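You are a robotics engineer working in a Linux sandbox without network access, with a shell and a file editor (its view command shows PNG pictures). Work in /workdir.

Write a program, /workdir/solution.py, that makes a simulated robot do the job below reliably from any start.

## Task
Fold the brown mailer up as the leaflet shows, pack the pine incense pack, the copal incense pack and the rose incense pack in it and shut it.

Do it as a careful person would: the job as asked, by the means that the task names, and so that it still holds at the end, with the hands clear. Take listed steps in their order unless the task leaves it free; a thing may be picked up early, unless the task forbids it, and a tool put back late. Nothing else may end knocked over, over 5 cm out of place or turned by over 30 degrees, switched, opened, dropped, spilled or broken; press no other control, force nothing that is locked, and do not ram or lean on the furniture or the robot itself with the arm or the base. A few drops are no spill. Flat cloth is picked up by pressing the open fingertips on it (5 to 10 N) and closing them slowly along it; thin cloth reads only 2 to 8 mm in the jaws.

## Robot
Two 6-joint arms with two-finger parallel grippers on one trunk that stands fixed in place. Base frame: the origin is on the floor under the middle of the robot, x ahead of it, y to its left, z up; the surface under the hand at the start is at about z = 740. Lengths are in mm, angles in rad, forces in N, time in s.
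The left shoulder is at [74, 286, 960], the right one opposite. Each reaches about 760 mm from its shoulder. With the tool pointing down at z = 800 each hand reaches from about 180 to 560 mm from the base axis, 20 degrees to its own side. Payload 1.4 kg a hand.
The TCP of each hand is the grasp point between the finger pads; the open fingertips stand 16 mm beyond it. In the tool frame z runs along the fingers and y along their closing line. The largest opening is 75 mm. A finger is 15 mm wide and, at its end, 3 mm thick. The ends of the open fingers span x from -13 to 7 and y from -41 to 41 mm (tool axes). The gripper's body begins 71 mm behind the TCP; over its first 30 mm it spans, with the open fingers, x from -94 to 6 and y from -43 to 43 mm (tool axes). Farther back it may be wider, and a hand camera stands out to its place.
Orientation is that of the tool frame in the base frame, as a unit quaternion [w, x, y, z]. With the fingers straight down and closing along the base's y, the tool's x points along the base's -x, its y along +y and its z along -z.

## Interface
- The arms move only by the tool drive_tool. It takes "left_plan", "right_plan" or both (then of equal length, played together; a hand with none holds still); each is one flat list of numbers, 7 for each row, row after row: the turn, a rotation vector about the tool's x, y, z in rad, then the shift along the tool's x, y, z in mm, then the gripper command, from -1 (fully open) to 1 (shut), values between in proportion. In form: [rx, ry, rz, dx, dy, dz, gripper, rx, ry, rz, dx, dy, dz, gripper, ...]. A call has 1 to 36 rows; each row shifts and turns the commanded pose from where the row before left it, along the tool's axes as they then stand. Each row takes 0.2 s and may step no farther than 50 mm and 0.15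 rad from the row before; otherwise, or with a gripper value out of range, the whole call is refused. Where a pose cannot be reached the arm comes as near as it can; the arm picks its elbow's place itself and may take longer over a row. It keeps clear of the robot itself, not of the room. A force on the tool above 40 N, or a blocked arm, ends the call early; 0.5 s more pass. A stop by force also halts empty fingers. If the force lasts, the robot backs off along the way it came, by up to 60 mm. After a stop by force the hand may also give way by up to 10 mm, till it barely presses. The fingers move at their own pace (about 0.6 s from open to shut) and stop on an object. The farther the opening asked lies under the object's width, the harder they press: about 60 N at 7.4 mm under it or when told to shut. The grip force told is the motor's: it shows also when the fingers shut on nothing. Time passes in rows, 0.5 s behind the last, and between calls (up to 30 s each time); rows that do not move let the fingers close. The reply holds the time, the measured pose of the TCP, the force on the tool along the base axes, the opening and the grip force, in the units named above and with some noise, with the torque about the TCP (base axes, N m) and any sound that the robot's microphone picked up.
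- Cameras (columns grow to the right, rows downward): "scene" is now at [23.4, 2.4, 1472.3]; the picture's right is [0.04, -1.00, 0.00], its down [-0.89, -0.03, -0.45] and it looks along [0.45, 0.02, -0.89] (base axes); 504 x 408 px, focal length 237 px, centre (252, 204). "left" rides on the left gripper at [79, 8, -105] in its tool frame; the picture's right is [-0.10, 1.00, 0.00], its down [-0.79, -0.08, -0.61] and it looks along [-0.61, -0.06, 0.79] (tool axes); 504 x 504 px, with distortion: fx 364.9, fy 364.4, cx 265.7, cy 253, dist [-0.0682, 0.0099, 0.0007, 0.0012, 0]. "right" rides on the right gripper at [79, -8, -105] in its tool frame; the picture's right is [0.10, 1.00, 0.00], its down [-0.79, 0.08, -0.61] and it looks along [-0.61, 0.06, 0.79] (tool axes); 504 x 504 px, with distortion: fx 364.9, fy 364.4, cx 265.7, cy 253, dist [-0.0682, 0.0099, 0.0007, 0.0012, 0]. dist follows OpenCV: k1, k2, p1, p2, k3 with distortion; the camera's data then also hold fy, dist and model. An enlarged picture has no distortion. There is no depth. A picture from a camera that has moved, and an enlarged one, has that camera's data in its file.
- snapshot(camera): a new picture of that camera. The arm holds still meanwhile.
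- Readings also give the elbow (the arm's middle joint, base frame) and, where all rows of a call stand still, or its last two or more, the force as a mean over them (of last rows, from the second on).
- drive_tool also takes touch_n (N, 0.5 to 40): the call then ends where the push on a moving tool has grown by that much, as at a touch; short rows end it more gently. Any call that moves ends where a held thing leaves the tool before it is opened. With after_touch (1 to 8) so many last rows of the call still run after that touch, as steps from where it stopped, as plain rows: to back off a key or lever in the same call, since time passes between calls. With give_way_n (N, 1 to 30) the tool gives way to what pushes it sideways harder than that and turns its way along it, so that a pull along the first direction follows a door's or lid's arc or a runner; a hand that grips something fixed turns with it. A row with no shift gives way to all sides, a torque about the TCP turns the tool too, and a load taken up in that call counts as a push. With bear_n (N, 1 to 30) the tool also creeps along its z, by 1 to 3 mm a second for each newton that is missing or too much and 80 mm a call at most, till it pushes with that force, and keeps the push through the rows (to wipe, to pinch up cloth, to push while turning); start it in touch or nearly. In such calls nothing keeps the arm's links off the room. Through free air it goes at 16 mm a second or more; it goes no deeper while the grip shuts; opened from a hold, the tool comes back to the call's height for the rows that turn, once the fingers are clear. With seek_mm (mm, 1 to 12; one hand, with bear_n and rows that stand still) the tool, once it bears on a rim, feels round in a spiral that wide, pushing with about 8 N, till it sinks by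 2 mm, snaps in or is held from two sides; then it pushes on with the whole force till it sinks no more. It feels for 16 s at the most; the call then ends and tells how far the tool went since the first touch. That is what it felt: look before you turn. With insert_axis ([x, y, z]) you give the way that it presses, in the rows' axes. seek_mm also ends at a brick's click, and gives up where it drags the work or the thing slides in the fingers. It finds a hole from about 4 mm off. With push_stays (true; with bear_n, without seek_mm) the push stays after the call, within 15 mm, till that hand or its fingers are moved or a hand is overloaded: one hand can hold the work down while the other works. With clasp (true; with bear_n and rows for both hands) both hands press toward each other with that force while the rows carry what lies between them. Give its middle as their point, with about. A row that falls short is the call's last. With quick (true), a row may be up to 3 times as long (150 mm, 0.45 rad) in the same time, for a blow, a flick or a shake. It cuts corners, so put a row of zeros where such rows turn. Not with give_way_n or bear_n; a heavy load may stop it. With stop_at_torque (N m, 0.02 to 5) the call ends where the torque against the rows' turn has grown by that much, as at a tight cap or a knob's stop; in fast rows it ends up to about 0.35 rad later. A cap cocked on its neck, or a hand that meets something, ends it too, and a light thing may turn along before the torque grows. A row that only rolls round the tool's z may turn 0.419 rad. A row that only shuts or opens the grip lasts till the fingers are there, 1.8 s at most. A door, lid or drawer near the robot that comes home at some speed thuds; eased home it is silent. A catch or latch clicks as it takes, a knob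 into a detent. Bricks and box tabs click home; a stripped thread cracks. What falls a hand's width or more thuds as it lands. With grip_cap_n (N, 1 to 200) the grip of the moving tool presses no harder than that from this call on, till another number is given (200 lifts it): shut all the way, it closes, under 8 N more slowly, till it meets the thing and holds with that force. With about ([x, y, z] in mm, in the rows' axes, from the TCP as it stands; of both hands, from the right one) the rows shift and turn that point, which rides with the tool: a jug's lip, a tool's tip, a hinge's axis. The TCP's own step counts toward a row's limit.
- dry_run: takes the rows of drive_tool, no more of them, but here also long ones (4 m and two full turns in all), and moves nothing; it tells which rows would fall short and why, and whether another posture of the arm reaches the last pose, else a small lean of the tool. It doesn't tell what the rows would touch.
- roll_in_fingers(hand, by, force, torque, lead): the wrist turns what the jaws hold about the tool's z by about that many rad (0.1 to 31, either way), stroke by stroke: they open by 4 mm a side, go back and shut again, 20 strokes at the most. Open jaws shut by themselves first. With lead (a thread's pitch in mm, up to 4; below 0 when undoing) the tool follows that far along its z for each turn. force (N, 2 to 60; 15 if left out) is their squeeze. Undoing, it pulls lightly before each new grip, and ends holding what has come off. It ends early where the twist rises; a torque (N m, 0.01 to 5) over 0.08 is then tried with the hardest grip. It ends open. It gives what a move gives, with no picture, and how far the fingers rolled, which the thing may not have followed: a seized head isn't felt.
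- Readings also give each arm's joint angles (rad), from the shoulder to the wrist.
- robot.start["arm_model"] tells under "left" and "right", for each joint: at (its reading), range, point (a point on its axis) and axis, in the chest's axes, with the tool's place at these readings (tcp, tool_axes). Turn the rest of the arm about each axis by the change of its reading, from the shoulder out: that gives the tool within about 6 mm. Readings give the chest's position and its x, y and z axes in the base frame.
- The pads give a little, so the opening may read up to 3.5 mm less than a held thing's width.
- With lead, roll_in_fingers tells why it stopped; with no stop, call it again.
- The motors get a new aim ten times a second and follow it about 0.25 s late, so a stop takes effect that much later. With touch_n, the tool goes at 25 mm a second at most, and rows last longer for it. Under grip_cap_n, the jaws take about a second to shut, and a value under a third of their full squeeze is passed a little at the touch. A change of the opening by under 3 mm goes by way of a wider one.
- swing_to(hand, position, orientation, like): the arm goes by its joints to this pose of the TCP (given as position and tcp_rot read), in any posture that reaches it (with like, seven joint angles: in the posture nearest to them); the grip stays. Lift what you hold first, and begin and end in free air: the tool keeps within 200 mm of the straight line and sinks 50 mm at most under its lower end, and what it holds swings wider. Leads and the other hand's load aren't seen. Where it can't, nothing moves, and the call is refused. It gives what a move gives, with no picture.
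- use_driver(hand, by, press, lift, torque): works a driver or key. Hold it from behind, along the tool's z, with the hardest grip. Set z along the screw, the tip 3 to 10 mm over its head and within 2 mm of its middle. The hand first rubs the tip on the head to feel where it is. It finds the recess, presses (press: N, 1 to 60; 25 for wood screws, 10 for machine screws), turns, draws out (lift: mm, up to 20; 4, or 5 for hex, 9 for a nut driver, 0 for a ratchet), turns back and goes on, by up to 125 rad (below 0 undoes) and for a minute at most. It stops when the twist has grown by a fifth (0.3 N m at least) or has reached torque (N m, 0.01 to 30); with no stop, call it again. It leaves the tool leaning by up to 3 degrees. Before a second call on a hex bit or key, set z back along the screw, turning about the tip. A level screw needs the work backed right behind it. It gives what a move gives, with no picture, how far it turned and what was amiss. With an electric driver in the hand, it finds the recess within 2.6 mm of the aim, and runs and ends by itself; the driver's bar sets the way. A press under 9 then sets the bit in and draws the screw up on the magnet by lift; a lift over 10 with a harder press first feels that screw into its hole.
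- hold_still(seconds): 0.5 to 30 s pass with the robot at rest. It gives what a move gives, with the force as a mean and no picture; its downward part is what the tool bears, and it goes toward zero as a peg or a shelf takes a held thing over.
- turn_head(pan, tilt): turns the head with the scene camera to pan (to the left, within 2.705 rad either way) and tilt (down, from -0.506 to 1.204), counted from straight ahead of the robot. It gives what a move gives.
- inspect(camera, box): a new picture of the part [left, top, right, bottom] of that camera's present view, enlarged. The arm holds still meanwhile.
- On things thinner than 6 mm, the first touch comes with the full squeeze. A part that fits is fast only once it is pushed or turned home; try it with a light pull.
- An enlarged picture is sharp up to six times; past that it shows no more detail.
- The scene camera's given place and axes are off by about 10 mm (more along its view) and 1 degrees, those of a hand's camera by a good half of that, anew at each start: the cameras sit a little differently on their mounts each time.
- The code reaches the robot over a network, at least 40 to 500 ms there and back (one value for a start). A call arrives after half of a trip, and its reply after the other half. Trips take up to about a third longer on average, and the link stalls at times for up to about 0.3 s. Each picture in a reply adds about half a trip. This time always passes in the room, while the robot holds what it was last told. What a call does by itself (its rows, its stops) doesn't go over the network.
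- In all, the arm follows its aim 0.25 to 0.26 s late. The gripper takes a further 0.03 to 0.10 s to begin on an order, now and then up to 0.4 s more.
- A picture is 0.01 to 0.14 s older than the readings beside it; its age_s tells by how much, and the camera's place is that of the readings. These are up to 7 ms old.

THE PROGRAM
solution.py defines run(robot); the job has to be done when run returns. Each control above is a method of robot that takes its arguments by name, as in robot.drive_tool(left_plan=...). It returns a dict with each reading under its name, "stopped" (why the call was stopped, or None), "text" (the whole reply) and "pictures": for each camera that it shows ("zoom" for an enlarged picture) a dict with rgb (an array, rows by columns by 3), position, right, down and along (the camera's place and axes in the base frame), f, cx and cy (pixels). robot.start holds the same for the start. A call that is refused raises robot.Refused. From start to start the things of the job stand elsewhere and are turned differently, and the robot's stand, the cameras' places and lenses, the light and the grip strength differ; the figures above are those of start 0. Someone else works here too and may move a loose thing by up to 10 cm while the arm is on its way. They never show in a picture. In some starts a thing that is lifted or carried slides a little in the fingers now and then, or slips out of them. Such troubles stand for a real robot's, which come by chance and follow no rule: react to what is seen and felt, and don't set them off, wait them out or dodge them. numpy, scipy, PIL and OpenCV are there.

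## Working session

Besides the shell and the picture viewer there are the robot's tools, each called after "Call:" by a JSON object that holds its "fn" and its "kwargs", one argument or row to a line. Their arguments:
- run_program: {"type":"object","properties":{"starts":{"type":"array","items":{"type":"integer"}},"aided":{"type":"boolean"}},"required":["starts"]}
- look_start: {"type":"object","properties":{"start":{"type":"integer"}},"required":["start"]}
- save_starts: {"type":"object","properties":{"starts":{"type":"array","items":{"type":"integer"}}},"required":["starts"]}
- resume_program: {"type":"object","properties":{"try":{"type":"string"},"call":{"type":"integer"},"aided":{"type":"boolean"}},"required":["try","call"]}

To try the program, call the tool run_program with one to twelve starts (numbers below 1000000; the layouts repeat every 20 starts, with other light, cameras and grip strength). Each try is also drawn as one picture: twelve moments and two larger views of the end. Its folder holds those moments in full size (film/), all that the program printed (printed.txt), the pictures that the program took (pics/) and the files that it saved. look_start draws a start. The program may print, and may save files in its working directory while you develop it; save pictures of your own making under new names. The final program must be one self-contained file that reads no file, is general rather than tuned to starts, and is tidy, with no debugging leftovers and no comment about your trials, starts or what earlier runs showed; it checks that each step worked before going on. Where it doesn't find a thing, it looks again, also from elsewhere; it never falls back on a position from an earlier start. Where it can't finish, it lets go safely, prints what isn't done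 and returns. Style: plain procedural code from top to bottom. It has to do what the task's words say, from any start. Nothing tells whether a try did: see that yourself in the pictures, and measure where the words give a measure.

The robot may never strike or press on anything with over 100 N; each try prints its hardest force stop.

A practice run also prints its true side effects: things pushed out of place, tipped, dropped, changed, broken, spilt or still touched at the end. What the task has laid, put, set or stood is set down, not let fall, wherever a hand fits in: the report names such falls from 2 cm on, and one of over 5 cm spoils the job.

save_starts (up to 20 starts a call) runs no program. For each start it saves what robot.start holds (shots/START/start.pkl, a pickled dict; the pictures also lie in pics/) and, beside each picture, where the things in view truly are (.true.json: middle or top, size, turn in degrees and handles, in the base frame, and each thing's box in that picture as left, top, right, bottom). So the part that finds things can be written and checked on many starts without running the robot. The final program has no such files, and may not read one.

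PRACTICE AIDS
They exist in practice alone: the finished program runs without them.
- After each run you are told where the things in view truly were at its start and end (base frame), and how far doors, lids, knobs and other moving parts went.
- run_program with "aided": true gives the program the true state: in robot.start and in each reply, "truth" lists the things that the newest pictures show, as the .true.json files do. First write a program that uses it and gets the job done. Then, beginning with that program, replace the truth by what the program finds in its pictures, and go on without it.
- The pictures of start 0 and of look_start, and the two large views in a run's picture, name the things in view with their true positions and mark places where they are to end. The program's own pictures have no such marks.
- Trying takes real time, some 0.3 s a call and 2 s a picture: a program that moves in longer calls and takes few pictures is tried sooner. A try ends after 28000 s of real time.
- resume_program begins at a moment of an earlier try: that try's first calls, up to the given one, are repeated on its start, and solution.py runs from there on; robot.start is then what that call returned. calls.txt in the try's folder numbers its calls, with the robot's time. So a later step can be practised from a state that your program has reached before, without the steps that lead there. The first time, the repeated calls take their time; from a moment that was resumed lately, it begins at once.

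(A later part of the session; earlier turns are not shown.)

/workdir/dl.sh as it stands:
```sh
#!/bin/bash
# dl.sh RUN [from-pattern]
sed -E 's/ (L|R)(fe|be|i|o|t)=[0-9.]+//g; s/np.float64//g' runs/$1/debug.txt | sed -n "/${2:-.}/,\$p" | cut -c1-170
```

```bash
cd /workdir && cat src/j_job.py src/dev.py e.py mk.sh
```

```text
# ---------------------------------------------------------------- the job

def back_off(rig):
    """After a move that was cut short: open the hands a little, draw them back and up, the holding one last."""
    holder = rig.pop("hold", ("right",))[0]
    for hand in (OTHER[holder], holder):
        tip, R = tip_pose(rig, hand)
        gap = min(rig["read"][hand + "_opening"] + 18, 75.0)
        if tip[2] < TABLE + 150 or abs(in_box(rig["box"], tip)[1]) < 200:
            back = tip - 60 * R[:, 2], R, gap, NO_FORCE
            try:
                drive(rig, 100, 1, 200, **{hand: [(tip, R, gap, NO_FORCE), back, lifted(back, max(back[0][2] - TABLE, 110))]})
            except Stopped:
                pass
        restart_from_here(rig, hand, gap)


def attempt(rig, step, *args):
    """Do a step; if a move is cut short, back off. Gives what the step gives, or None."""
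    try:
        return step(rig, *args)
    except Stopped as stop:
        DEBUG("STOPPED", step.__name__, stop); ALARM(rig)
        back_off(rig)


def review(rig, *unsure):
    stand_aside(rig)
    locate(rig, *unsure)
    CHECK(rig)


def repeat(rig, what, done, unsure, step, *args):
    """Do a step and look at the mailer, until the step's purpose is seen to be met."""
    for _ in range(7):
        if done():
            return
        STAGE(rig, what)
        attempt(rig, step, *args)
        review(rig, *unsure)
    if not done():
        raise Failed(what + " didn't succeed")


def near(rig, place, within):
    return (abs(rig["box"] - place) < within).all()


def make_room(rig):
    """Lay the packs out of the blank's way; gives the y at which it is to be folded."""
    y, slack = None, 0
    for _ in range(9):
        view, packs = find_packs(rig, 3)
        if len(packs) < 3:
            raise Failed("not all three packs are seen")
        locate(rig)
        if y is not None and not any((oblong(place, *PACK[:2]) & working_room(rig["box"], y, slack + 4)[1]).any() for place in packs):
            return y
        plan = plan_room(rig, view, packs, slack)
        if plan is None:
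            y, slack = None, slack + 12
            continue
        y, moves = plan
        DEBUG("   plan", y, slack, [spot for _, _, spot in moves])
        if not all(attempt(rig, move_pack, *move) for move in moves):
            y = None
        elif not moves:
            return y
    raise Failed("the packs could not be laid aside")


def raise_back(rig, place):
    if rig["folds"]["back"] < 12 and not near(rig, place, (22, 35, 9)):
        slide(rig, place)
    elif rig["folds"]["back"] >= 12 or rig["folds"]["front"] > 12 or lift_front(rig):
        stand_aside(rig, "left")
        lift_back(rig)


def raise_front(rig):
    if rig["folds"]["front"] > 7 or lift_front(rig):
        stand_aside(rig)
        hold_down(rig, "left", (4, 6), leaning("left", 19, 25, 88), 23)
        if rig["folds"]["front"] < 35:
            push_front(rig, "right", 90)
        push_front(rig, "right", 113)
        let_go(rig)


def straighten(rig, place):
    take_front(rig, "right", -35)
    carry(rig, rig["box"] * (1, 1, 0), place)
    leave_front(rig)


def fold_side(rig, side):
    """The other hand holds the floor down while this one turns the ears in and rolls the side wall over them."""
    ears = [side + " back ear", side + " front ear"]
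    hold_down(rig, *{"left": ("right", (15, -20), leaning("right", 29, 98, 108)), "right": ("left", (0, 25), leaning("left", 28, 95, 95))}[side])
    for _ in range(3):
        for ear in ears:
            if rig["folds"][ear] < 42:
                push_ear(rig, side, ear.split()[1], 105)
        stand_aside(rig, side)
        locate(rig, *ears, "front"); CHECK(rig)
        if min(rig["folds"][ear] for ear in ears) >= 42:
            locked = roll_side(rig, side)
            let_go(rig)
            return locked
    let_go(rig)


def fold_walls(rig):
    y = make_room(rig)
    folds, aslant, straight = rig["folds"], vec(ASLANT[0], y, ASLANT[1]), vec(STRAIGHT, y, 0)
    repeat(rig, "sliding the blank into reach", lambda: near(rig, aslant, (12, 20, 5)), (), slide, aslant)
    repeat(rig, "raising the back wall", lambda: folds["back"] > 48, ("front", "back"), raise_back, aslant)
    repeat(rig, "raising the front wall", lambda: folds["front"] > 48, ("front", "back"), raise_front)
    repeat(rig, "turning the blank straight", lambda: near(rig, straight, (9, 20, 5)), ("front", "back"), straighten, straight)
    for side in ("right", "left"):
        repeat(rig, "raising the %s side" % side, lambda: folds[side + " inner"] > 10, (), lift_strip, side)
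    for side in SIDE:
        STAGE(rig, "folding the %s side" % side)
        if not attempt(rig, fold_side, side):
            raise Failed("the %s side wall didn't lock" % side)
        review(rig, "front", "back")


def square_walls(rig):
    if rig["box"][2] < 40 or rig["folds"]["back"] < 62:
        square_front(rig)
        carry(rig, vec(350, 0, 50))
        prop_lid(rig)
        leave_front(rig)
    take_front(rig, "right")
    carry(rig, TURNED)
    square_back(rig)
    leave_front(rig)


def turn_back(rig):
    """The left hand takes the tray by its front wall, from over the lid if need be, and turns the wall towards the robot."""
    if rig["box"][2] > 30:
        travel(rig, left=over_lid(rig, 150, 28.0))
        drive(rig, 220, left=[over_lid(rig, -25, 28.0)])
    take_front(rig, "left")
    carry(rig, PACKING)
    leave_front(rig)


def square_tray(rig):
    repeat(rig, "squaring the walls", lambda: rig["folds"]["back"] > 82, (), square_walls)
    repeat(rig, "turning the tray back", lambda: near(rig, PACKING, (14, 20, 7)), (), turn_back)


def pack_all(rig):
    packed = 0
    for _ in range(9):
        STAGE(rig, "pack %d" % packed)
        view, packs = find_packs(rig, 3 - packed)
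        locate(rig); CHECK(rig)
        if len(packs) < 3 - packed:
            packed = max(packed, packs_in_tray(rig))
        if len(packs) < 3 - packed:
            raise Failed("a pack isn't seen")
        if packed < 3:
            place = next_pack(view, packs)
            hand = hand_for(rig, place)
            lean = lean_for(hand, place)
            if lean is None:
                raise Failed("a pack lies out of reach")
            if attempt(rig, pick_pack, hand, place, lean) and attempt(rig, put_pack, hand, place, lean, packed):
                packed += 1
        if packed == 3:
            return
    raise Failed("a pack could not be put in")


def bend_flaps(rig):
    folds = rig["folds"]
    review(rig)
    repeat(rig, "turning the tray back", lambda: near(rig, PACKING, (20, 25, 9)), (), turn_back)
    STAGE(rig, "tops")
    for side in ("right", "left"):
        attempt(rig, press_side, side)
    review(rig)
    for side in ("right", "left"):
        repeat(rig, "folding the %s wing" % side, lambda: folds[side + " wing"] > 83, (side + " wing",),
               with_front_held, OTHER[side], fold_wing, side)
    repeat(rig, "folding the tuck flap", lambda: folds["tuck"] > 35, ("tuck",), with_front_held, "right", fold_tuck)


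def lid_is_down(rig):
    """Look whether the lid lies on the tray or still stands up."""
    try:
        rig["folds"].update(back=90.0, lid=88.0, tuck=90.0)
        review(rig)
    except Failed:
        rig["folds"].update(lid=10.0, tuck=60.0)
        review(rig, "lid", "tuck")
    return rig["folds"]["lid"] > 60


def shut_lid(rig):
    for _ in range(3):
        STAGE(rig, "lowering the lid")
        attempt(rig, lower_lid)
        if lid_is_down(rig):
            break
        repeat(rig, "turning the tray back", lambda: near(rig, PACKING, (20, 25, 9)), (), turn_back)
        review(rig, "left wing", "right wing")
    for presses, upright in enumerate((90, 82, 80, 77)):
        seen = lid_in(rig["view"], rig["box"])
        STAGE(rig, "front %s" % seen)
        if seen is None or seen["lid"] < 74:
            raise Failed("the tuck flap didn't go in behind the front wall")
        if seen["lid"] > 87 and seen["front"] > upright:
            return
        if presses < 3:
            attempt(rig, press_front)
            for side in SIDE:
                attempt(rig, press_side, side)
            review(rig)
    raise Failed("the lid doesn't stay shut")


JOB = (("measuring the blank", survey), ("folding the walls", fold_walls), ("squaring the tray", square_tray),
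       ("packing the incense", pack_all), ("folding the wings and the tuck flap", bend_flaps), ("shutting the lid", shut_lid))


def run(robot):
    rig = new_rig(robot)
    for k, (_, stage) in enumerate(JOB):
        try:
            stage(rig)
        except (Failed, robot.Refused) as trouble:
            DEBUG("FAILED", trouble, WHERE(trouble))
            print("Stopped:", trouble)
            print("Not done:", ", ".join(what for what, _ in JOB[k:]))
            back_off(rig)
            return
    print("The mailer is folded, packed and shut.")

import pickle, os
from PIL import Image
np.set_printoptions(precision=1, suppress=True, linewidth=200)
import builtins
def DEBUG(*a, **k):
    with open("debug.txt", "a") as f: builtins.print(*a, **k, file=f)
START = {}
def key_of(robot): return "%.1f_%.1f_%.1f" % tuple(robot.start["pictures"]["scene"]["position"])
def cached(robot):
    rig = new_rig(robot); import glob
    old, _ = pickle.load(open("/workdir/state/cal_" + key_of(robot) + ".pkl", "rb"))
    for k in ("cal", "scene", "box"): rig[k] = old[k]
    centre_on_arms(rig); RIG[0] = rig
    return rig
def resumed(robot, start, box, **folds):
    rig = new_rig(type("S", (), {"start": pickle.load(open("/workdir/shots/%d/start.pkl" % start, "rb"))}))
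    key = key_of(rig["robot"]); rig["robot"] = robot; rig["read"] = robot.hold_still(seconds=0.5)
    old, _ = pickle.load(open("/workdir/state/cal_" + key + ".pkl", "rb"))
    for k in ("cal", "scene", "box"): rig[k] = old[k]
    centre_on_arms(rig); RIG[0] = rig; rig["box"] = vec(*box); rig["folds"].update({k.replace("_", " "): v for k, v in folds.items()})
    for h in SIDE: restart_from_here(rig, h, rig["read"][h + "_opening"])
    return rig
LONG = {"front wall": "front", "back wall": "back", "lid": "lid", "tuck flap": "tuck"}
for _s in ("left", "right"):
    for _n, _k in (("front ear", "front ear"), ("back ear", "back ear"), ("outer wall", "outer"), ("wall top", "top"), ("inner wall", "inner"), ("lid wing", "wing")):
        LONG[_s + " " + _n] = _s + " " + _k
def take(rig, T):
    for n, t in T.items():
        if "now" in t and n[13:] in LONG: rig["folds"][LONG[n[13:]]] = t["now"]
def live(rig):
    T = {t["name"]: t for t in rig["read"].get("truth", [])}; m = T.get("brown mailer")
    return " ".join("%s=%.1f" % (SHORT[n[13:]], t["now"]) for n, t in sorted(T.items()) if "now" in t and n[13:] in SHORT and abs(t["now"]) > 0.6) + (" | %.0f %.0f %.0f yaw %.0f tilt %.0f" % (*m["centre"], m["yaw"], m["tilt"]) if m else "")
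def PEEK(rig, hand): DEBUG("      live", live(rig))
def learn(rig): take(rig, {t["name"]: t for t in rig["read"].get("truth", [])})
def focus(rig, at, half=120): truth(rig, "focus", at=at, half=half)
def sync(rig, tag=""):
    take(rig, truth(rig, "%s %.0fs" % (tag, rig["read"]["time"]), half=200))
    import json, glob; TRUE.append((tag, rig["box"].copy(), dict(rig["folds"]), rig["scene"].copy())); pickle.dump(TRUE, open("true.pkl", "wb"))
TRUE = []
def save(rig, name, **extra):
    pickle.dump(({k: v for k, v in rig.items() if k != "robot"}, extra), open(name + ".pkl", "wb"))
def load(robot, path):
    rig, extra = pickle.load(open("/workdir/runs/" + path + ".pkl", "rb"))
    rig["robot"] = robot; RIG[0] = rig; rig.setdefault("clicks", 0); rig.setdefault("packs", [])
    if "goal" not in rig: rig["goal"] = {h: park_pose(h) for h in SIDE}
    if "box" in extra: rig["box"] = extra["box"]
    return rig, extra
SHORT = {"front wall": "F", "back wall": "B", "lid": "LID", "tuck flap": "TUCK"}
for _s in ("left", "right"):
    for _n, _k in (("front ear", "fe"), ("back ear", "be"), ("outer wall", "o"), ("wall top", "t"), ("inner wall", "i"), ("lid wing", "w")):
        SHORT[_s + " " + _n] = _s[0].upper() + _k
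def truth(rig, tag="", cams=("scene",), at=None, half=260):
    T = {}
    for c in cams:
        if c == "scene":
            whole = shifted(rig["head"], rig["scene"])
            centre = in_room(rig["box"], (30, 0, 40) if at is None else at)
            x, y = project(whole, centre)
            w = half * whole["f"][0] / ((centre - whole["p"]) @ whole["R"][:, 2])
            r = rig["robot"].inspect(camera="scene", box=[int(x - w), int(y - 0.81 * w), int(x + w), int(y + 0.81 * w)])
        else:
            r = rig["robot"].snapshot(camera=c)
        for t in r.get("truth", []): T[t["name"]] = t
    o = " ".join("%s=%.1f" % (SHORT[n[13:]], t["now"]) for n, t in sorted(T.items()) if "now" in t and n[13:] in SHORT and abs(t["now"]) > 0.6)
    m = T.get("brown mailer")
    print(tag, "|", o, "|", "%.0f %.0f %.0f yaw %.0f tilt %.0f" % (*m["centre"], m["yaw"], m["tilt"]) if m else "")
    return T
def state(rig, h, tag=""):
    p, R = tip_pose(rig, h)
    DEBUG(tag, h, "aim", in_box(rig["box"], rig["goal"][h][0]), "at", in_box(rig["box"], p), "F", rig["read"][h + "_force"], "gap", rig["read"][h + "_opening"], rig["read"]["stopped"] or "", rig["read"].get("sound", ""))
def bp(rig, p, R, gap=0.0, F=(0, 0, 0)):
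    return in_room(rig["box"], p), rz(rig["box"][2]) @ R, gap, rz(rig["box"][2]) @ F
LOG = []
_drive = drive
STRICT = [True]
def drive(rig, *a, **k):
    try: _drive(rig, *a, **k)
    finally:
        known = ("time", "left_", "right_", "chest", "head", "left joints", "right joints", "stops so far")
        for line in rig["read"]["text"].split("\n"):
            if not line.startswith(known): DEBUG("   !! %.0fs" % rig["read"]["time"], line[:170])
def ALARM(rig):
    state(rig, "left"); state(rig, "right"); ALARMS.append(1)
    if len(ALARMS) > 4: raise Failed("too many stops")
ALARMS = []
STAGES = []
def STAGE(rig, what):
    STAGES.append((what, rig["read"]["time"])); DEBUG("== %s %.0fs call %d" % (what, rig["read"]["time"], rig["robot"].calls)); save(rig, "s%03d" % rig["robot"].calls)
def CHECK(rig):
    T = {t["name"]: t for t in rig["robot"].last_truth}; m = T.get("brown mailer")
    DEBUG("   true", live({"read": {"truth": rig["robot"].last_truth}}), "| mine", rig["box"])
    if m and m["tilt"] > 50: raise Failed("toppled")

def swing(rig, h, g): return travel(rig, **{h: g})
def fg(rig, p, R, gap, side, F=(0, 0, 0)):
    return bp(rig, vec(*p) - R @ (0, side * gap / 2, 0), R, gap, F)

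def fstate(rig, h, side, tag=""):
    p, R = tip_pose(rig, h); g = rig["goal"][h]
    print(tag, h[0], "aim", in_box(rig["box"], g[0] + g[1] @ (0, side * g[2] / 2, 0)), "at", in_box(rig["box"], p + R @ (0, side * g[2] / 2, 0)), "F", rig["read"][h + "_force"], "gap", rig["read"][h + "_opening"], rig["read"]["stopped"] or "", end=" ")


class Spy:
    def __init__(s, robot): s.r = robot; s.log = []; s.calls = 0; s.last_truth = []
    def __getattr__(s, n): return getattr(s.r, n)
    def inspect(s, **k):
        s.calls += 1; r = s.r.inspect(**k); s.last_truth = r.get("truth", []); return r
    def snapshot(s, **k):
        s.calls += 1; return s.r.snapshot(**k)
    def drive_tool(s, **k):
        s.calls += 1
        r = s.r.drive_tool(**k); rig = RIG[0]
        s.log.append((k, {n: v for n, v in r.items() if n not in ("pictures", "truth")}, dict(rig["aim"]), dict(rig["goal"]), rig.get("box"), live({"read": r}))); return r
RIG = [None]
_run, _new_rig = run, new_rig
def new_rig(robot):
    RIG[0] = _new_rig(robot); return RIG[0]
def WHERE(e):
    import traceback; return STAGES[-1:], [f.name + ":%d" % f.lineno for f in traceback.extract_tb(e.__traceback__)][1:7]
def run(robot):
    robot = Spy(robot)
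    try: main(robot)
    except Exception as e:
        import traceback; m = ("EXC", repr(e), STAGES[-1:], [f.name + ":%d" % f.lineno for f in traceback.extract_tb(e.__traceback__)][2:7]); print(*m); DEBUG(*m)
    pickle.dump(robot.log, open("log.pkl", "wb"))

def which(robot):
    import glob
    for f in glob.glob("/workdir/shots/*/start.pkl"):
        if np.allclose(pickle.load(open(f, "rb"))["pictures"]["scene"]["position"], robot.start["pictures"]["scene"]["position"]): return int(f.split("/")[-2])

KEPT = []
def KEEP(rig, view, unsure):
    KEPT.append((rig["read"]["time"], {k: view[k] for k in ("p", "R", "f", "c", "dist", "rgb", "hidden")}, rig["box"].copy(), dict(rig["folds"]), unsure, rig["robot"].last_truth)); pickle.dump(KEPT, open("kept.pkl", "wb"))

def resume_rig(robot, *paths):
    def far(path):
        old = pickle.load(open("/workdir/runs/" + path + ".pkl", "rb"))[0]["read"]
        return abs(old["time"] - robot.start["time"]) + sum(np.linalg.norm(np.array(old[h + "_position"]) - robot.start[h + "_position"]) for h in SIDE)
    path = min(paths, key=far); rig = load(robot, path)[0]; DEBUG("resumed", path, far(path)); robot.calls = int(path[-3:]) + 1
    rig["read"] = robot.hold_still(seconds=0.5); rig.setdefault("view", None)
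    return rig
def main(robot):
    _run(robot)
#!/bin/bash
cd /workdir; cat src/[a-z]_*.py src/dev.py $1 > solution.py; python3 -m py_compile solution.py
```

```bash
cd /workdir && cat src/c_arm.py src/e_track.py
```

```text
# ---------------------------------------------------------------- where the arms truly are
# An arm's calibration: joint offsets [0:6], sag of joints 2 to 5 [6:10], turn [10:13] and shift [13:16]
# of its foot, turn [16:19] and shift [19:22] of its camera on the mount.

CALIBRATION_SPREAD = np.r_[[0.05] * 6, 0.003, 0.004, 0.015, 0.015, 0.01, 0.01, 0.03, 20, 20, 5, [0.012] * 3, [6] * 3]
FINGER_CORNER = vec(6.0, 1.5, 15.5)


def camera_mount(hand):
    s = SIDE[hand]
    along = unit((-0.609, -0.0595 * s, 0.791))
    right = unit(np.cross((0, 0, -1), along) * (1, 1, 0))
    return vec(79, 8 * s, -105), np.c_[right, np.cross(along, right), along]


def joint_errors(hand, cal, q):
    return cal[:6] + np.r_[0, cal[6:10] * weight_torques(hand, q)[1:5], 0]


def true_pose(hand, cal, p, R):
    """The TCP's true pose for a pose as the motors read it."""
    q = joints_for(hand, p, R)
    p, R = tool_at(hand, q + joint_errors(hand, cal, q))
    foot = rot(cal[10:13])
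    return foot @ (p - shoulder(hand)) + shoulder(hand) + cal[13:16], foot @ R


def motor_pose(hand, cal, p, R):
    """The pose to command so that the TCP truly is at p, R."""
    foot = rot(cal[10:13])
    q = joints_for(hand, foot.T @ (p - shoulder(hand) - cal[13:16]) + shoulder(hand), foot.T @ R)
    return tool_at(hand, q - joint_errors(hand, cal, q - joint_errors(hand, cal, q)))


def true_mount(hand, cal):
    place, axes = camera_mount(hand)
    return place + cal[19:22], rot(cal[16:19]) @ axes


def true_view(hand, cal, view):
    """A hand camera's view with the camera where it truly is."""
    place, axes = camera_mount(hand)
    R = view["R"] @ axes.T
    R = rot(rotvec(R))
    p, R = true_pose(hand, cal, view["p"] - R @ place, R)
    place, axes = true_mount(hand, cal)
    return dict(view, p=p + R @ place, R=R @ axes)


def fingertip_pixels(views):
    """The two open fingertips, from pictures that show them before changing backgrounds."""
    bright = np.percentile([v["rgb"][..., 0] for v in views], 85, axis=0).astype(np.float32)
    ground = np.percentile(bright[120:260, 150:380], 70)
    level = (ground + np.median(bright[bright < 0.55 * ground])) / 2
    tips = []
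    for left, right in ((90, 265), (275, 470)):
        dark = cv2.resize(bright[:, left:right], None, fx=4, fy=4, interpolation=cv2.INTER_CUBIC) < level
        _, labels = cv2.connectedComponents(dark.astype(np.uint8))
        rows, columns = np.nonzero(labels == np.bincount(labels[1000:][dark[1000:]]).argmax())
        top = rows.min()
        tips.append(((columns[(rows >= top + 6) & (rows <= top + 12)].mean() + 0.5) / 4 + left - 0.5, top / 4 - 0.5))
    return np.array(tips)


def sighting(view, box, edges, x):
    """A camera pose measured on the blank, with the weights that its accuracy deserves."""
    seen = shifted(view, x)
    steps = np.diag([1e-4] * 3 + [0.03] * 3)
    base = edge_misses(seen, box, edges)
    slope = np.array([(edge_misses(shifted(seen, s), box, edges) - base) / s.max() for s in steps]).T
    spread = np.linalg.inv(slope.T @ slope / 0.6 ** 2) + np.diag([0.002] * 3 + [0.6] * 3) ** 2
    return seen["p"], seen["R"], np.linalg.cholesky(np.linalg.inv(spread)).T


def fit_arm(hand, cal, sightings, tips=None):
    """Calibration that explains the sightings [(view as read, place, axes, weights)] and the fingertips."""
    corners = np.array([FINGER_CORNER * (1, s, 1) + (0, 37.5 * s, 0) for s in (-1, 1)])

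    def misses(cal):
        out = [cal / CALIBRATION_SPREAD]
        for view, p, R, weights in sightings:
            model = true_view(hand, cal, view)
            out.append(weights @ np.r_[rotvec(model["R"] @ R.T), model["p"] - p])
        if tips is not None:
            p, R = true_mount(hand, cal)
            out.append((project(dict(sightings[0][0], p=p, R=R), corners) - tips).ravel() / 0.4)
        return np.concatenate(out)

    fit = least_squares(misses, cal, x_scale=CALIBRATION_SPREAD, loss="soft_l1", f_scale=2.5, max_nfev=15)
    return fit.x, fit.fun[22:]


# ---------------------------------------------------------------- moving
# A goal for a hand is (fingertip point, tool axes, opening, force that the tips exert), truly, in the room.

ROW_TIME = 0.2
JOINT_STIFFNESS = vec(80, 80, 80, 13, 13, 13)
NO_FORCE = np.zeros(3)


class Failed(Exception):
    """A step that could not be done."""


class Stopped(Failed):
    """A move that the robot has cut short."""


def new_rig(robot):
    rig = {"robot": robot, "read": robot.start, "head": view_of(robot.start["pictures"]["scene"]),
           "scene": np.zeros(6), "cal": {h: np.zeros(22) for h in SIDE}, "goal": {}, "aim": {}, "trim": {},
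           "box": vec(300, 0, 0), "folds": dict(FLAT), "clicks": 0, "packs": []}
    for hand in SIDE:
        restart_from_here(rig, hand, 75.0)
    return rig


def read_pose(rig, hand):
    w, x, y, z = rig["read"][hand + "_tcp_rot"]
    return np.array(rig["read"][hand + "_position"], float), Rotation.from_quat((x, y, z, w)).as_matrix()


def tip_pose(rig, hand):
    """Where the fingertips are now."""
    p, R = true_pose(hand, rig["cal"][hand], *read_pose(rig, hand))
    return p + R @ TIP, R


def restart_from_here(rig, hand, gap):
    rig["aim"][hand], rig["trim"][hand] = read_pose(rig, hand), np.zeros(3)
    rig["goal"][hand] = (*tip_pose(rig, hand), gap, NO_FORCE)


def command_for(rig, hand, goal):
    """The pose to command for a goal: the soft joints are led ahead by what the force bends them."""
    tip, R, _, force = goal
    p, R = motor_pose(hand, rig["cal"][hand], tip - R @ TIP, R)
    if not force.any():
        return p, R
    q = joints_for(hand, p, R)
    torque = [np.cross(p + R @ TIP - t - L @ point, force) @ L @ axis / 1000
              for (L, t), point, axis in zip(links_at(hand, q), JOINT_POINT, JOINT_AXIS)]
    return tool_at(hand, q + torque / JOINT_STIFFNESS)


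def between(a, b, share):
    return (a[0] + (b[0] - a[0]) * share, a[1] @ rot(rotvec(a[1].T @ b[1]) * share),
            a[2] + (b[2] - a[2]) * share, a[3] + (b[3] - a[3]) * share)


def rows_needed(a, b, speed):
    way = np.linalg.norm(b[0] - a[0]) + 3 * np.linalg.norm(b[3] - a[3])
    return max(1, int(np.ceil(max(way / min(speed * ROW_TIME, 42),
                                  np.linalg.norm(rotvec(a[1].T @ b[1])) / min(speed / 700, 0.135),
                                  abs(b[2] - a[2]) / min(speed * ROW_TIME * 2, 25)) - 1e-6)))


def within_reach(hand, p, R):
    """A pose that the joints allow: the fingertips stay where they are asked, the hand leans if it must."""
    q, low, high = joints_for(hand, p, R), np.maximum(JOINT_LOW, (-9, -9, 0.3, -9, -9, -9)) + 0.02, JOINT_HIGH - 0.02
    if ((q >= low) & (q <= high)).all():
        return p, R

    def misses(q):
        at, axes = tool_at(hand, q)
        return np.r_[at + axes @ TIP - p - R @ TIP, 25 * rotvec(axes @ R.T)]

    return tool_at(hand, least_squares(misses, np.clip(q, low + 1e-3, high - 1e-3), bounds=(low, high), max_nfev=20).x)


def aim_for(rig, hand, goal):
    p, R = command_for(rig, hand, goal)
    return *within_reach(hand, p + rig["trim"][hand], R), goal[2], NO_FORCE


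def reachable(hand, goal, margin=0.1, clear=16):
    return reach_margin(hand, goal[0] - goal[1] @ TIP, goal[1]) > margin and room_margin(*goal[:2]) > clear


def plan_for(rig, hand, steps):
    rows = []
    for goal, (p, R, gap, _) in steps:
        p0, R0 = rig["aim"][hand]
        rows += [*rotvec(R0.T @ R), *R0.T @ (p - p0), np.clip(1 - gap / 37.5, -1, 1)]
        rig["aim"][hand], rig["goal"][hand] = (p, R), goal
    return [float(x) for x in rows]


def steps_for(rig, speed, paths):
    """Each hand's path cut into rows: the goal and the pose to command for it."""
    steps = {hand: [(rig["goal"][hand], (*rig["aim"][hand], rig["goal"][hand][2], NO_FORCE))] for hand in paths}
    for k in range(max(len(path) for path in paths.values())):
        legs = {hand: (steps[hand][-1][0], path[min(k, len(path) - 1)]) for hand, path in paths.items()}
        count = max(rows_needed(a, b, speed) for a, b in legs.values())
        for i in range(count):
            goals = {hand: between(a, b, (i + 1) / count) for hand, (a, b) in legs.items()}
            aims = {hand: (steps[hand][-1][1], aim_for(rig, hand, goal)) for hand, goal in goals.items()}
            parts = int(max(max(np.linalg.norm(b[0] - a[0]) / 49, np.linalg.norm(rotvec(a[1].T @ b[1])) / 0.148)
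                            for a, b in aims.values())) + 1
            for hand, (a, b) in aims.items():
                steps[hand] += [(goals[hand], between(a, b, (j + 1) / parts)) for j in range(parts)]
    return {hand: rows[1:] for hand, rows in steps.items()}


def drive(rig, speed=120.0, pause=0, cap=None, again=True, **paths):
    """Lead one or both hands through lists of goals, in step, at no more than speed (mm/s).

    After one stop by force, which a brisk touch can cause, or one row that falls a little short, the rest of the way is tried."""
    steps = {hand: rows + rows[-1:] * pause for hand, rows in steps_for(rig, speed, paths).items()}
    count = min(len(rows) for rows in steps.values())
    for first in range(0, count, 36):
        plans = {hand + "_plan": plan_for(rig, hand, rows[first:first + 36]) for hand, rows in steps.items()}
        rig["read"] = rig["robot"].drive_tool(**plans, **({"grip_cap_n": cap} if cap else {}))
        rig["clicks"] += "heard: click" in rig["read"]["text"]
        stop = rig["read"]["stopped"] or "".join(re.findall("out of reach.*", rig["read"]["text"]))
        if stop:
            row = re.search(r"row (\d+)", stop)
            done = min(first + int(row.group(1)) if row else count, count) - 1
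            rest = {hand: [rig["goal"][hand]] for hand in SIDE}
            for hand, rows in steps.items():
                rig["goal"][hand], rig["aim"][hand] = rows[done][0], rows[done][1][:2]
                rest[hand] = [goal for goal, _ in rows[done:]]
            if rig["read"]["stopped"]:
                for hand in paths if "left the tool" in stop else SIDE:
                    trim = rig["trim"][hand]
                    restart_from_here(rig, hand, rig["goal"][hand][2])
                    rig["trim"][hand] = trim
            if "left the tool" in stop:
                return drive(rig, speed, again=again, **{hand: rest[hand] for hand in paths})
            if again and "passed its limit" in stop:
                return drive(rig, speed / 2, pause, cap, False, **rest)
            short = re.search(r"short by ([\d.]+) mm and ([\d.]+) rad", stop)
            if again and short and float(short.group(1)) < 8 and float(short.group(2)) < 0.08:
                return drive(rig, speed, pause, cap, False, **{hand: rest[hand][1:] or rest[hand] for hand in paths})
            raise Stopped(stop)


def grip(rig, hand, gap, cap=200):
    """Move the fingers alone, pressing no harder than cap (N); gives the opening."""
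    tip, R, _, force = rig["goal"][hand]
    rig["goal"][hand] = tip, R, gap, force
    drive(rig, cap=cap, pause=1, **{hand: [rig["goal"][hand]]})
    return rig["read"][hand + "_opening"]


def travel(rig, speed=220.0, pause=0, **goals):
    """A long way through free air: the tips go straight, the wrists turn as their joints allow."""
    paths = {}
    for hand, goal in goals.items():
        a, b = (joints_for(hand, g[0] - g[1] @ TIP, g[1]) for g in (rig["goal"][hand], goal))
        steps = [between(rig["goal"][hand], goal, share) + (share,) for share in (1 / 3, 2 / 3)]
        paths[hand] = [(p, tool_at(hand, a + (b - a) * share)[1], gap, NO_FORCE) for p, _, gap, _, share in steps] + [goal]
        rig["trim"][hand] = np.zeros(3)
    drive(rig, speed, pause, **paths)


def settle(rig, *hands):
    """In free air: take up most of what the soft joints leave between goal and reading."""
    for hand in hands:
        rig["trim"][hand] = rig["trim"][hand] + 0.6 * np.clip(rig["goal"][hand][0] - tip_pose(rig, hand)[0], -12, 12)
    drive(rig, **{hand: [rig["goal"][hand]] for hand in hands})


def look(rig, hand):
    return true_view(hand, rig["cal"][hand], view_of(rig["robot"].snapshot(camera=hand)["pictures"][hand]))


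def look_down(rig, centre, half_width):
    """An enlarged view from the head of the place around a point."""
    whole = shifted(rig["head"], rig["scene"])
    x, y = project(whole, np.asarray(centre, float))
    w = half_width * whole["f"][0] / ((centre - whole["p"]) @ whole["R"][:, 2])
    w = min(w, 250)
    x, y = np.clip(x, w, 504 - w), np.clip(y, 0.81 * w, 408 - 0.81 * w)
    reply = rig["robot"].inspect(camera="scene", box=[int(x - w), int(y - 0.81 * w), int(x + w), int(y + 0.81 * w)])
    return shifted(view_of(reply["pictures"]["zoom"]), rig["scene"])


def park_pose(hand, wider=0):
    return vec(290 - wider, (430 + wider) * SIDE[hand], 960), rz(-30 * SIDE[hand]) @ DOWN, 75.0, NO_FORCE



# ---------------------------------------------------------------- following the mailer as it is folded

def rim_points(step=6.0):
    """For each panel, flat points along its outline (which runs clockwise) and their outward directions."""
    rims = {}
    for name, (_, _, _, outline) in PANELS.items():
        corners, points, outward = np.array(outline, float), [], []
        for a, b in zip(corners, np.roll(corners, -1, 0)):
            length = np.linalg.norm(b - a)
            tx, ty = (b - a) / length
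            for s in np.arange(4, length - 3.9, step):
                points.append((*(a + vec(tx, ty) * s), CARD / 2))
                outward.append((-ty, tx, 0))
        rims[name] = np.array(points), np.array(outward)
    return rims


RIMS = rim_points()


def shadow_of(view, box, folds):
    """The pixels that the mailer covers."""
    mask = np.zeros(view["light"].shape, np.uint8)
    for name, (R, t) in placings(folds).items():
        outline = np.array(PANELS[name][3])
        for z in (0, CARD):
            corners = project(view, in_room(box, np.c_[outline, np.full(len(outline), z)] @ R.T + t))
            cv2.fillPoly(mask, [np.round(16 * corners).astype(np.int32)], 1, shift=4)
    return mask


def skyline_edges(view, box, folds, reach):
    """Where the mailer's outline meets the table in a picture: for each panel its flat points, their pixels and normals."""
    mask, kinds, edges = (shadow_of(view, box, folds) | view["hidden"]).astype(np.float32), card_map(view), {}
    steps = np.arange(-reach - 5, reach + 5.1, 0.5)
    for name, (R, t) in placings(folds).items():
        flat, outward = RIMS[name]

        def pixels(points):
            return project(view, in_room(box, points @ R.T + t))

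        at = pixels(flat)
        along = unit(pixels(flat + np.cross((0, 0, 1), outward)) - at + 1e-9)
        across = pixels(flat + outward) - at
        across = unit(across - along * (across * along).sum(1, keepdims=True) + 1e-9)
        flat = flat + np.sign(((pixels(flat + (0, 0, 1)) - at) * across).sum(1))[:, None] * (0, 0, CARD / 2)
        at = pixels(flat)
        line = at[:, None] + across[:, None] * steps[None, :, None]
        red, kind = sample(view["red"], line), sample(kinds, line, 0)
        fits = np.where((kind[:, 3:-17] > 0.5) & (kind[:, 20:] < -0.5), np.nan_to_num(red[:, 8:-12] - red[:, 12:-8]), 0)
        found = (fits.max(1) > 0.08) & (sum(sample(mask, at + k * across, 1) for k in (3, 6, 9)) < 0.3)
        edges[name] = flat[found], (at + across * steps[10:-10][fits.argmax(1), None])[found], across[found]
    return edges


def skyline_misses(view, box, folds, edges):
    return np.concatenate([edge_misses(view, box, (edges[name][0] @ R.T + t, *edges[name][1:]))
                           for name, (R, t) in placings(folds).items()])


def arms_in(rig, view):
    """The pixels that the arms and their plate cover."""
    plate = project(view, np.array([(x, y, 852) for x, y in ((172, -450), (172, 450), (40, 450), (40, -450))], float))
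    mask = cv2.fillPoly(np.zeros(view["light"].shape, np.uint8), [plate.astype(np.int32)], 1)
    for hand in SIDE:
        tip, R = tip_pose(rig, hand)
        links = links_at(hand, joints_for(hand, tip - R @ TIP, R))
        joints = [t + L @ point for (L, t), point in zip(links, JOINT_POINT)][1:]
        parts = [(a, b, 52) for a, b in zip(joints, joints[1:] + [tip + R @ (-44, 0, -110)])]
        parts += [(tip + R @ (0, y, -8), tip + R @ (x, y, -90), 16) for x in (0, -40, -80) for y in np.linspace(-0.5, 0.5, 3) * rig["goal"][hand][2]]
        for a, b, radius in parts + [(tip + R @ (0, 0, -140), tip + R @ (85, 0, -129), 26)]:
            for point in np.linspace(a, b, 9):
                size = radius * view["f"][0] / max((point - view["p"]) @ view["R"][:, 2], 100)
                cv2.circle(mask, tuple(int(x) for x in project(view, point)), int(size), 1, -1)
    return mask > 0


def card_or_not(view):
    """+1 where a pixel is card, -1 where it is surely something else, 0 where it is too dark to tell or hidden."""
    return np.where(card_map(view) > 0, 1, np.where(view["light"] > 4.2, -1, card_map(view))) * ~view["hidden"]


def search_mailer(view, box, folds):
    """Rough place of the partly folded mailer when it isn't where it was thought to be."""
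    kinds, tries = cv2.resize(card_or_not(view).astype(np.float32), None, fx=0.25, fy=0.25, interpolation=cv2.INTER_AREA), []
    for spin in range(-48, 49, 6):
        shape = cv2.resize(shadow_of(view, box + (0, 0, spin), folds).astype(np.float32), kinds.shape[::-1], interpolation=cv2.INTER_AREA)
        _, best, _, corner = cv2.minMaxLoc(cv2.matchTemplate(np.pad(kinds, 32), shape, cv2.TM_CCORR))
        middle = project(view, in_room(box, (0, 0, 30))) + 4 * (np.array(corner) - 32)
        tries.append((best, (*on_plane(view, middle, TABLE + 30)[0, :2], box[2] + spin)))
    return vec(*max(tries)[1])


def fit_mailer(view, box, folds, unsure):
    """The mailer's place and the folds that best explain a picture, and the share of their outline that isn't card."""
    kinds = card_or_not(view)
    hollow = project(view, in_room(box, [(u, v, z) for u in (-40, 44) for v in (-104, 104) for z in (0, 56)]))
    hollow = cv2.fillConvexPoly(np.zeros(kinds.shape, np.uint8), cv2.convexHull(hollow.astype(np.int32)), 1) > 0
    kinds[hollow & (view["red"] > -0.29)] = 1
    names = list(unsure) + [name for name in folds if name not in unsure and name != "floor"]
    start = np.r_[box, [folds[name] for name in names]]
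    spread = np.r_[100, 100, 100, [15] * len(unsure), [2] * (len(names) - len(unsure))]

    def state(x):
        return x[:3], dict(folds, **dict(zip(names, x[3:])))

    def overlap(x):
        return kinds[shadow_of(view, *state(x)) > 0].sum() - 1.5 * abs(x - start).sum() - 3 * (((x - start) / spread) ** 2).sum()

    def search(x, order):
        for scale in (1, 0.5, 0.25):
            for k in order:
                tries = np.arange(-3, 4) * (8, 8, 3)[k] if k < 3 else np.arange(-3, 4) * 12 if scale < 1 else np.r_[0, np.arange(-6, 115, 12) - x[k]]
                x = max((x + np.eye(len(x))[k] * scale * move for move in tries), key=overlap)
        return x

    def refine(x):
        for reach in (16, 8, 3):
            edges, before = skyline_edges(view, *state(x), reach), np.where(spread > 2, x, start)
            x = least_squares(lambda x: np.r_[skyline_misses(view, *state(x[1:]), edges) + x[0], (x[1:] - before) / spread, 3 * x[0]],
                              np.r_[0, x], loss="soft_l1", f_scale=reach / 6, max_nfev=6).x[1:]
        return x

    hinges = list(range(3, 3 + len(unsure)))
    x = max(refine(search(start, hinges)), refine(search(start, [0, 1, 2] + hinges)), key=overlap)
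    x = max(x, refine(search(x, hinges + [0, 1, 2])), key=overlap)
    inside = cv2.erode(shadow_of(view, *state(x)), np.ones((5, 5), np.uint8)) > 0
    return *state(x), (kinds[inside] < 0).mean()


def locate(rig, *unsure):
    """Measure the place of the partly folded mailer anew, and the folds named."""
    for half_width in (310, 420):
        view = look_down(rig, in_room(rig["box"], (30, 0, 40)), half_width)
        view["hidden"] = arms_in(rig, view)
        start = rig["box"] if half_width == 310 else search_mailer(view, rig["box"], rig["folds"])
        box, folds, missed = fit_mailer(view, start, rig["folds"], unsure)
        DEBUG("   locate", box - rig["box"], {name: round(folds[name]) for name in (*unsure, "back", "lid")}, "missed %.3f" % missed); KEEP(rig, view, unsure)
        if missed < 0.025:
            break
    if missed > 0.045:
        raise Failed("the mailer isn't seen in the shape that it should have")
    rig["box"], rig["view"] = box, view
    rig["folds"].update({name: folds[name] for name in (*unsure, "back", "lid")})


def lid_in(view, box):
    """The folds of lid and front wall, by the shade past the lid's ridge and by the wall's corrugated rim.

    None if the rim is hidden, as it is unless the tuck flap is behind it."""
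    def along_edge(name, x, angles):
        flat = np.array([(x, v, 0) for v in (*range(-85, -15), *range(15, 85))], float)
        return np.array([sample(view["light"], project(view, in_room(box, on_panel(dict(FLAT, **{"back": 90, name: a}), name, flat))), 0)
                         for a in angles])

    rims = along_edge("front", -118.5, range(68, 94))
    rough = np.median(abs(rims[:, 2:] - rims[:, :-2]), 1)
    level = np.percentile(along_edge("lid", 210.6, range(48, 96)), 70, 1)
    if rough.max() > 6 * np.median(rough):
        return {"front": 67.0 + rough.argmax(), "lid": 49.0 + np.r_[level[:-3] - level[3:] > 0.14, True].argmax()}
```

```bash
cd /workdir && cat sim2.py s2a.py; for s in 157 162 174; do echo "=== $s"; ./dl.sh 078_start$s | cut -c1-260 | tail -28; done
```

```text
import numpy as np, sys
from numpy import sin,cos,radians as rad,degrees as deg
def dvec(a): return np.stack([-sin(a),cos(a)],-1)
def nvec(a): return np.stack([cos(a),sin(a)],-1)
def dot(a,b): return (a*b).sum(-1)
def crs(a,b): return a[...,0]*b[...,1]-a[...,1]*b[...,0]
H=np.array([47.5,72.7])
def geo(lid,tuck,a,pitch,gap=0):
    f,t,p=rad(lid),rad(tuck),rad(pitch); fr=H+92*dvec(f)+a*dvec(f+t)+1.5*nvec(f+t); ac=nvec(p)
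    gap=gap or dot(H+1.5*nvec(f)-fr,nvec(f))/dot(ac,nvec(f)); return fr+ac*gap/2,gap,dot(fr+ac*gap-H,dvec(f))
class Sim:
  def __init__(s,N=240,mu=(0.5,1.1),seed=0):
    r=np.random.default_rng(seed); U=lambda a,b:r.uniform(a,b,N); s.N=N
    s.mu=U(*mu); s.mt=U(.4,.55); s.yl=U(.85,1.25); s.yt=U(.85,1.2); s.fr=np.stack([U(.3,1.3),U(.3,1.1)],-1)
    s.err=np.stack([r.normal(0,2.5,N),r.normal(0,1.8,N)],-1); s.bias=r.normal(0,2,(N,2)); s.ge=r.normal(0,.6,N)
    s.f=rad(np.full(N,1.)); s.t=rad(U(46,51)); s.f0=s.f.copy(); s.t0=s.t.copy(); s.b=np.zeros(N); s.tmax=s.t.copy()
    s.K=np.linalg.inv([[4.2,1.9],[1.9,3.6]]); s.C=np.linalg.inv(s.K); s.anch=np.zeros((4,N)); s.margin=np.full(N,99.); s.x=None; s.out=np.zeros(N,bool)
  def start(s,pos,gap,pitch): s.x=np.tile(pos,(s.N,1))+r0(s); s.cmd=np.tile(pos,(s.N,1)); s.gap=np.full(s.N,gap*1.); s.p=np.full(s.N,rad(pitch))
  def go(s,pos,F,gap,pitch,n=260):
    c1=pos+F@s.C; c0,g0,p0=s.cmd,s.gap.copy(),s.p.copy()
    for i in range(n):
      k=min(1,i/(.55*n)); cmd=c0+(c1-c0)*k; g=g0+(gap-g0)*k+s.ge; p=p0+(rad(pitch)-p0)*k
      X=s.x+s.err; hb=H+np.stack([s.b,0*s.b],-1); d,nn=dvec(s.f),nvec(s.f); P=hb+92*d; t,m=dvec(s.f+s.t),nvec(s.f+s.t); T=P+65*t+1.5*m
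      ac,up=nvec(p),dvec(p); ft=X-ac*g[:,None]/2; rt=X+ac*g[:,None]/2; R=P+1.5*nn
      Fh=np.zeros((s.N,2)); Ml=np.zeros(s.N); Mt=np.zeros(s.N)
      a=dot(ft-P,t); r=dot(rt-hb,d); sa=dot(T-ft,up); sr=dot(R-rt,up)
      for j,(pen,ok,sl,nrm,tan,pt,ontuck) in enumerate(((1.5-dot(ft-P,m),(a<65)&(a>0)&(dot(ft-P,m)>-4),a,-m,t,ft,1),(1.5-dot(rt-hb,nn),(r<92)&(dot(rt-hb,nn)>-4),r,-nn,d,rt,0),
                (-dot(T-ft,ac),(sa>0)&(a>62),-sa,ac,up,T,1),(dot(R-rt,ac),sr>0,-sr,-ac,up,R,0))):
        Nn=np.where(ok&(pen>0),6*pen,0); lim=s.mu*Nn/5; e=np.clip(sl-s.anch[j],-lim,lim); s.anch[j]=sl-e
        Fo=nrm*Nn[:,None]+tan*(5*e)[:,None]; Fh-=Fo; Ml+=crs(pt-hb,Fo)
        if ontuck: Mt+=crs(pt-P,Fo)
      Yl=s.yl*(245+2.0*(deg(s.f)-16)); ml=np.minimum(15*deg(s.f-s.f0),np.maximum(Yl,200)); s.f0=s.f-rad(ml/15)
      Yt=s.yt*(215+1.2*(deg(s.t)-88)); mt=np.minimum(4.4*deg(s.t-s.t0),Yt); s.t0=s.t-rad(mt/4.4)
      s.f=s.f+(Ml-ml)*.045/70**2; s.t=s.t+(Mt-mt)*.045/55**2
      drv=(cmd+s.bias-s.x)@s.K+Fh; s.x=s.x+.05*np.sign(drv)*np.maximum(abs(drv)-s.fr,0)
      s.b=s.b+.04*np.sign(-Fh[:,0])*np.maximum(abs(Fh[:,0])-s.mt*(1.5+np.maximum(Fh[:,1],0)),0)
      s.tmax=np.maximum(s.tmax,s.t); new=(T[:,1]<72)&(s.margin==99); s.margin[new]=(T[:,0]-s.b+55)[new]
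    s.cmd,s.gap,s.p=c1+0*s.x,gap+0*s.gap,rad(pitch)+0*s.p; s.Fh=Fh; s.a=a; s.r=r
  def show(s,tag,pos):
    q=lambda v:'%4.0f%4.0f%4.0f'%tuple(np.percentile(v,(3,50,97)))
    print(tag,'lid',q(deg(s.f)),'|tuck',q(deg(s.t)),'|lag u',q((s.x-pos)[:,0]),' z',q((s.x-pos)[:,1]),'|F %.1f %.1f'%tuple(np.median(-s.Fh,0)),'|a',q(s.a),'|r',q(s.r),'|box',q(s.b))
def r0(s): return 0
def run(S,gain=0.,verbose=True,cap=3,n=1400,**k):
    s=Sim(**k); pos,gap,_=geo(0,42,50,22,66.); s.start(pos,gap,22); s.bias*=.5; extra=np.zeros((s.N,2))
    for lid,tuck,a,pitch,Fu,Fz,gap,fb in S:
        pos,gap,r=geo(lid,tuck,a,pitch,gap); s.go(pos+extra,np.array([Fu,-Fz])+0*s.x,gap,pitch,n)
        if verbose: s.show('%2d/%3d g%2.0f r%2.0f'%(lid,tuck,gap,r),pos)
        extra=np.clip(extra-gain*fb*(s.x-pos),-cap*4,cap*4)
    ok=(deg(s.f)>54)&(deg(s.tmax)<126)&(s.margin>2)
    print('ok %.2f  lid>54 %.2f  tmax'%(ok.mean(),(deg(s.f)>54).mean()),np.percentile(deg(s.tmax),(50,90,99)).round(),'margin',np.percentile(s.margin,(1,10,50)).round()); return s
OLD=[(l,t,a,p,F*np.interp(l,(17,27,45,60),(-.1,.08,.1,0)),F,g,0) for l,t,a,p,F,g in ((8,66,52,18,0,66.),(14,82,53,12,1,66.),(17,98,52,8,2,66.),(20,116,50,8,4,0),(27,119,50,13,6,0),(36,120,50,17,6,0),(45,120,49,21,6,0),(53,119,46,24,7,0),(60,116,39,25,7,0))]
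if __name__=='__main__':
    for mu in ((.3,.5),(.6,.8),(1,1.2)): run(OLD,mu=mu)
from sim2 import *
def S(t=114,dp=0,a=0): return [(8,66,52,18,0,0,66.,0),(14,82,53,14,0,1,66.,0),(17,98,53,14,0,2.5,66.,0),(20,t-3,52+a,16+dp,.6,4.5,0,1),(25,t,52+a,21+dp,.8,5,0,1),(31,t,52+a,26+dp,1,5.2,0,1),(37,t,51+a,31+dp,1,5.4,0,1),(43,t,50+a,35+dp,1.2,5.6,0,1),(49,t,47+a,38+dp,1.2,5.8,0,1),(55,t-1,43+a,40+dp,1,5.8,0,1),(61,t-3,39+a,40+dp,.5,5.8,0,1)]
run(S(),0.6,mu=(.25,.7),n=1600)
for g in (0,.4,.8,1.1):
    print(g,end=' '); run(S(),g,False,mu=(.25,.7),n=1600)
for dp in (-8,6):
    print('dp',dp,end=' '); run(S(dp=dp),.7,False,mu=(.25,.7),n=1600)
print('a-6',end=' '); run(S(a=-6),.7,False,mu=(.25,.7),n=1600)
=== 157
left 13 rms 0.91 [-0.1  0.4  0.3  2.  -1.3 -1.3] [-0.1 -0.5 -0.3  0.1]
right 12 rms 0.95 [ 0.5 -0.2  1.1  0.6  1.1  1. ] [ 0.5  0.4  0.3 -0.9]
box [ 322.1 -175.4   14.3] [ 322.1 -175.4   14.3] 271 100.0
   packs [404.  189.2 -19.4] 0.78 [ 517.7 -353.9    0.8] 0.71 [ 658.1 -186.7  -89.2] 0.33 [665.2  92.   70.6] 0.37
   packs [404.  189.3 -19.4] 0.77 [ 518.1 -353.7    0.8] 0.70 [ 658.1 -187.   -89.2] 0.32 [664.9  89.4  72.3] 0.37
FAILED not all three packs are seen ([], ['fold_walls:1994', 'make_room:1935'])
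=== 162
   press 31 [-25.5 117.1   4.4] [-9.4, 2.5, 31.7] B=45.8 F=47.8 | 382 -3 743 yaw -91 tilt 2
   locate [-3.9  3.6  0.1] {'front': 48, 'back': 49, 'lid': -4} missed 0.000
   true Rt=-1.3 | 382 -3 741 yaw -91 tilt 0 | mine [377.    2.7  -0.3]
== folding the right side 406s call 234
   push right back ear short -8.4 miss [ 2.1 -8.5  2.2] [-2.0, -3.7, 0.9] [ 1.2  5.7 -1. ]
      live B=45.9 F=47.8 Rt=-1.3 | 382 -3 741 yaw -91 tilt 0
   push right front ear short -3.9 miss [ 3.6 -3.7  0.7] [1.1, -2.7, 1.0] [-1.1  5.7 -1. ]
      live B=45.9 F=47.8 Rt=-1.3 | 382 -3 741 yaw -91 tilt 0
   locate [ 1.1 -0.4 -0.1] {'right back ear': 61, 'right front ear': 59, 'front': 47, 'back': 48, 'lid': -5} missed 0.017
   true B=45.9 F=47.8 | 382 -3 741 yaw -91 tilt 0 | mine [378.2   2.3  -0.4]
   roll miss [ 3.1 -0.5 -3.6] B=45.9 F=47.6 | 382 -3 741 yaw -91 tilt 0
   press 20 [ -29.  -112.4    8.5] [0.5, 0.2, 19.3] B=45.9 F=47.6 | 382 -4 741 yaw -91 tilt 0
   !! 462s heard: click
   press 26 [ -28.8 -112.8    6.1] [-2.0, 0.2, 23.7] B=45.9 F=47.6 | 382 -4 741 yaw -91 tilt 0
   locate [-0.4 -0.3  0.4] {'front': 47, 'back': 51, 'lid': -6} missed 0.000
   true | 382 -4 741 yaw -91 tilt 0 | mine [377.8   2.   -0. ]
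== squaring the walls 470s call 269
   square 5 tilt -1.5 [-59.  -20.4  -0.8] 6.5 B=46.2 F=84.3 | 378 -4 741 yaw -91 tilt 0
   square 8 tilt -1.9 [-62.  -19.7  -1.9] 6.4 B=46.2 F=84.4 | 378 -4 741 yaw -91 tilt 0
   square 11 tilt -2.5 [-64.7 -20.8  -5.7] 6.5 B=46.2 F=84.4 | 378 -4 741 yaw -91 tilt 0
   square 13 tilt -2.5 [-65.7 -20.4  -5.6] 6.5 B=46.2 F=84.4 | 378 -4 741 yaw -91 tilt 0
STOPPED square_walls the front wall didn't snap upright
 left aim [-47.9 339.2 160. ] at [-48.  338.3 160.8] F [-0.1, -0.6, 0.5] gap 0.0  
 right aim [-47.5 -20.    5. ] at [-65.7 -20.4  -5.6] F [9.3, 4.2, 27.9] gap 6.5  
   locate [0. 0. 0.] {'back': 51, 'lid': -6} missed 0.479
   locate [338.  -29.4 -87.9] {'back': 51, 'lid': -6} missed 0.000
   true B=46.2 F=79.5 | 351 -362 867 yaw 179 tilt 53 | mine [715.8 -27.4 -87.9]
FAILED toppled ([('squaring the walls', 469.5)], ['square_tray:2032', 'repeat:1920', 'review:1910', 'CHECK:2215'])
=== 174
   in hand [-9.  0.  0.]
   put [ 3.1 20.2 47.2] 35.7 B=85.1 F=79.7 | 545 -70 753 yaw -96 tilt 14
   locate [75.8 10.6  7.8] {'back': 87, 'lid': -2} missed 0.132
   locate [77.3 10.8  7.9] {'back': 88, 'lid': -3} missed 0.006
   true | 547 -72 741 yaw -93 tilt 0 | mine [554.4 -72.9  -3.2]
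== turning the tray back 786s call 457
STOPPED turn_back the front wall isn't in the jaws
 left aim [-47.  20.   5.] at [-92.5  52.7  16.1] F [2.3, -3.5, 1.7] gap 0.0  
 right aim [-207.1 -320.8  160. ] at [-206.9 -321.   159. ] F [-0.5, -0.4, -0.2] gap 42.7  
   locate [-2.7 -1.4  0.2] {'back': 87, 'lid': -3} missed 0.016
   true | 547 -72 741 yaw -93 tilt 0 | mine [551.8 -74.2  -3. ]
== turning the tray back 806s call 466
STOPPED turn_back the front wall isn't in the jaws
 left aim [-47.  20.   5.] at [-87.7  49.9  17.3] F [-0.2, 0.4, 1.7] gap 0.0  
 right aim [-205.7 -313.4  160. ] at [-205.8 -313.9  158.8] F [0.8, -1.0, 0.8] gap 60.8  
   locate [ 0.4  0.2 -0. ] {'back': 87, 'lid': -3} missed 0.014
   true | 547 -72 741 yaw -93 tilt 0 | mine [552.2 -74.   -3. ]
== turning the tray back 824s call 475
STOPPED turn_back the front wall isn't in the jaws
 left aim [-47.  20.   5.] at [-86.3  51.   17. ] F [1.3, -1.9, 0.4] gap 0.0  
 right aim [-205.8 -314.4  160. ] at [-205.7 -314.3  160. ] F [0.1, 0.1, 0.3] gap 74.8  
   locate [0.  0.4 0. ] {'back': 87, 'lid': -3} missed 0.014
   true | 547 -72 741 yaw -93 tilt 0 | mine [552.2 -73.6  -3. ]
== turning the tray back 842s call 484
STOPPED turn_back the front wall isn't in the jaws
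 left aim [-47.  20.   5.] at [-80.8  43.7  42.9] F [-2.2, 1.5, 4.4] gap 0.0  
 right aim [-206.1 -314.5  160. ] at [-206.1 -314.3  160.4] F [0.5, -1.3, 0.4] gap 74.8  
FAILED too many stops ([('turning the tray back', 842.5)], ['bend_flaps:2062', 'repeat:1919', 'attempt:1903', 'ALARM:2207'])
```

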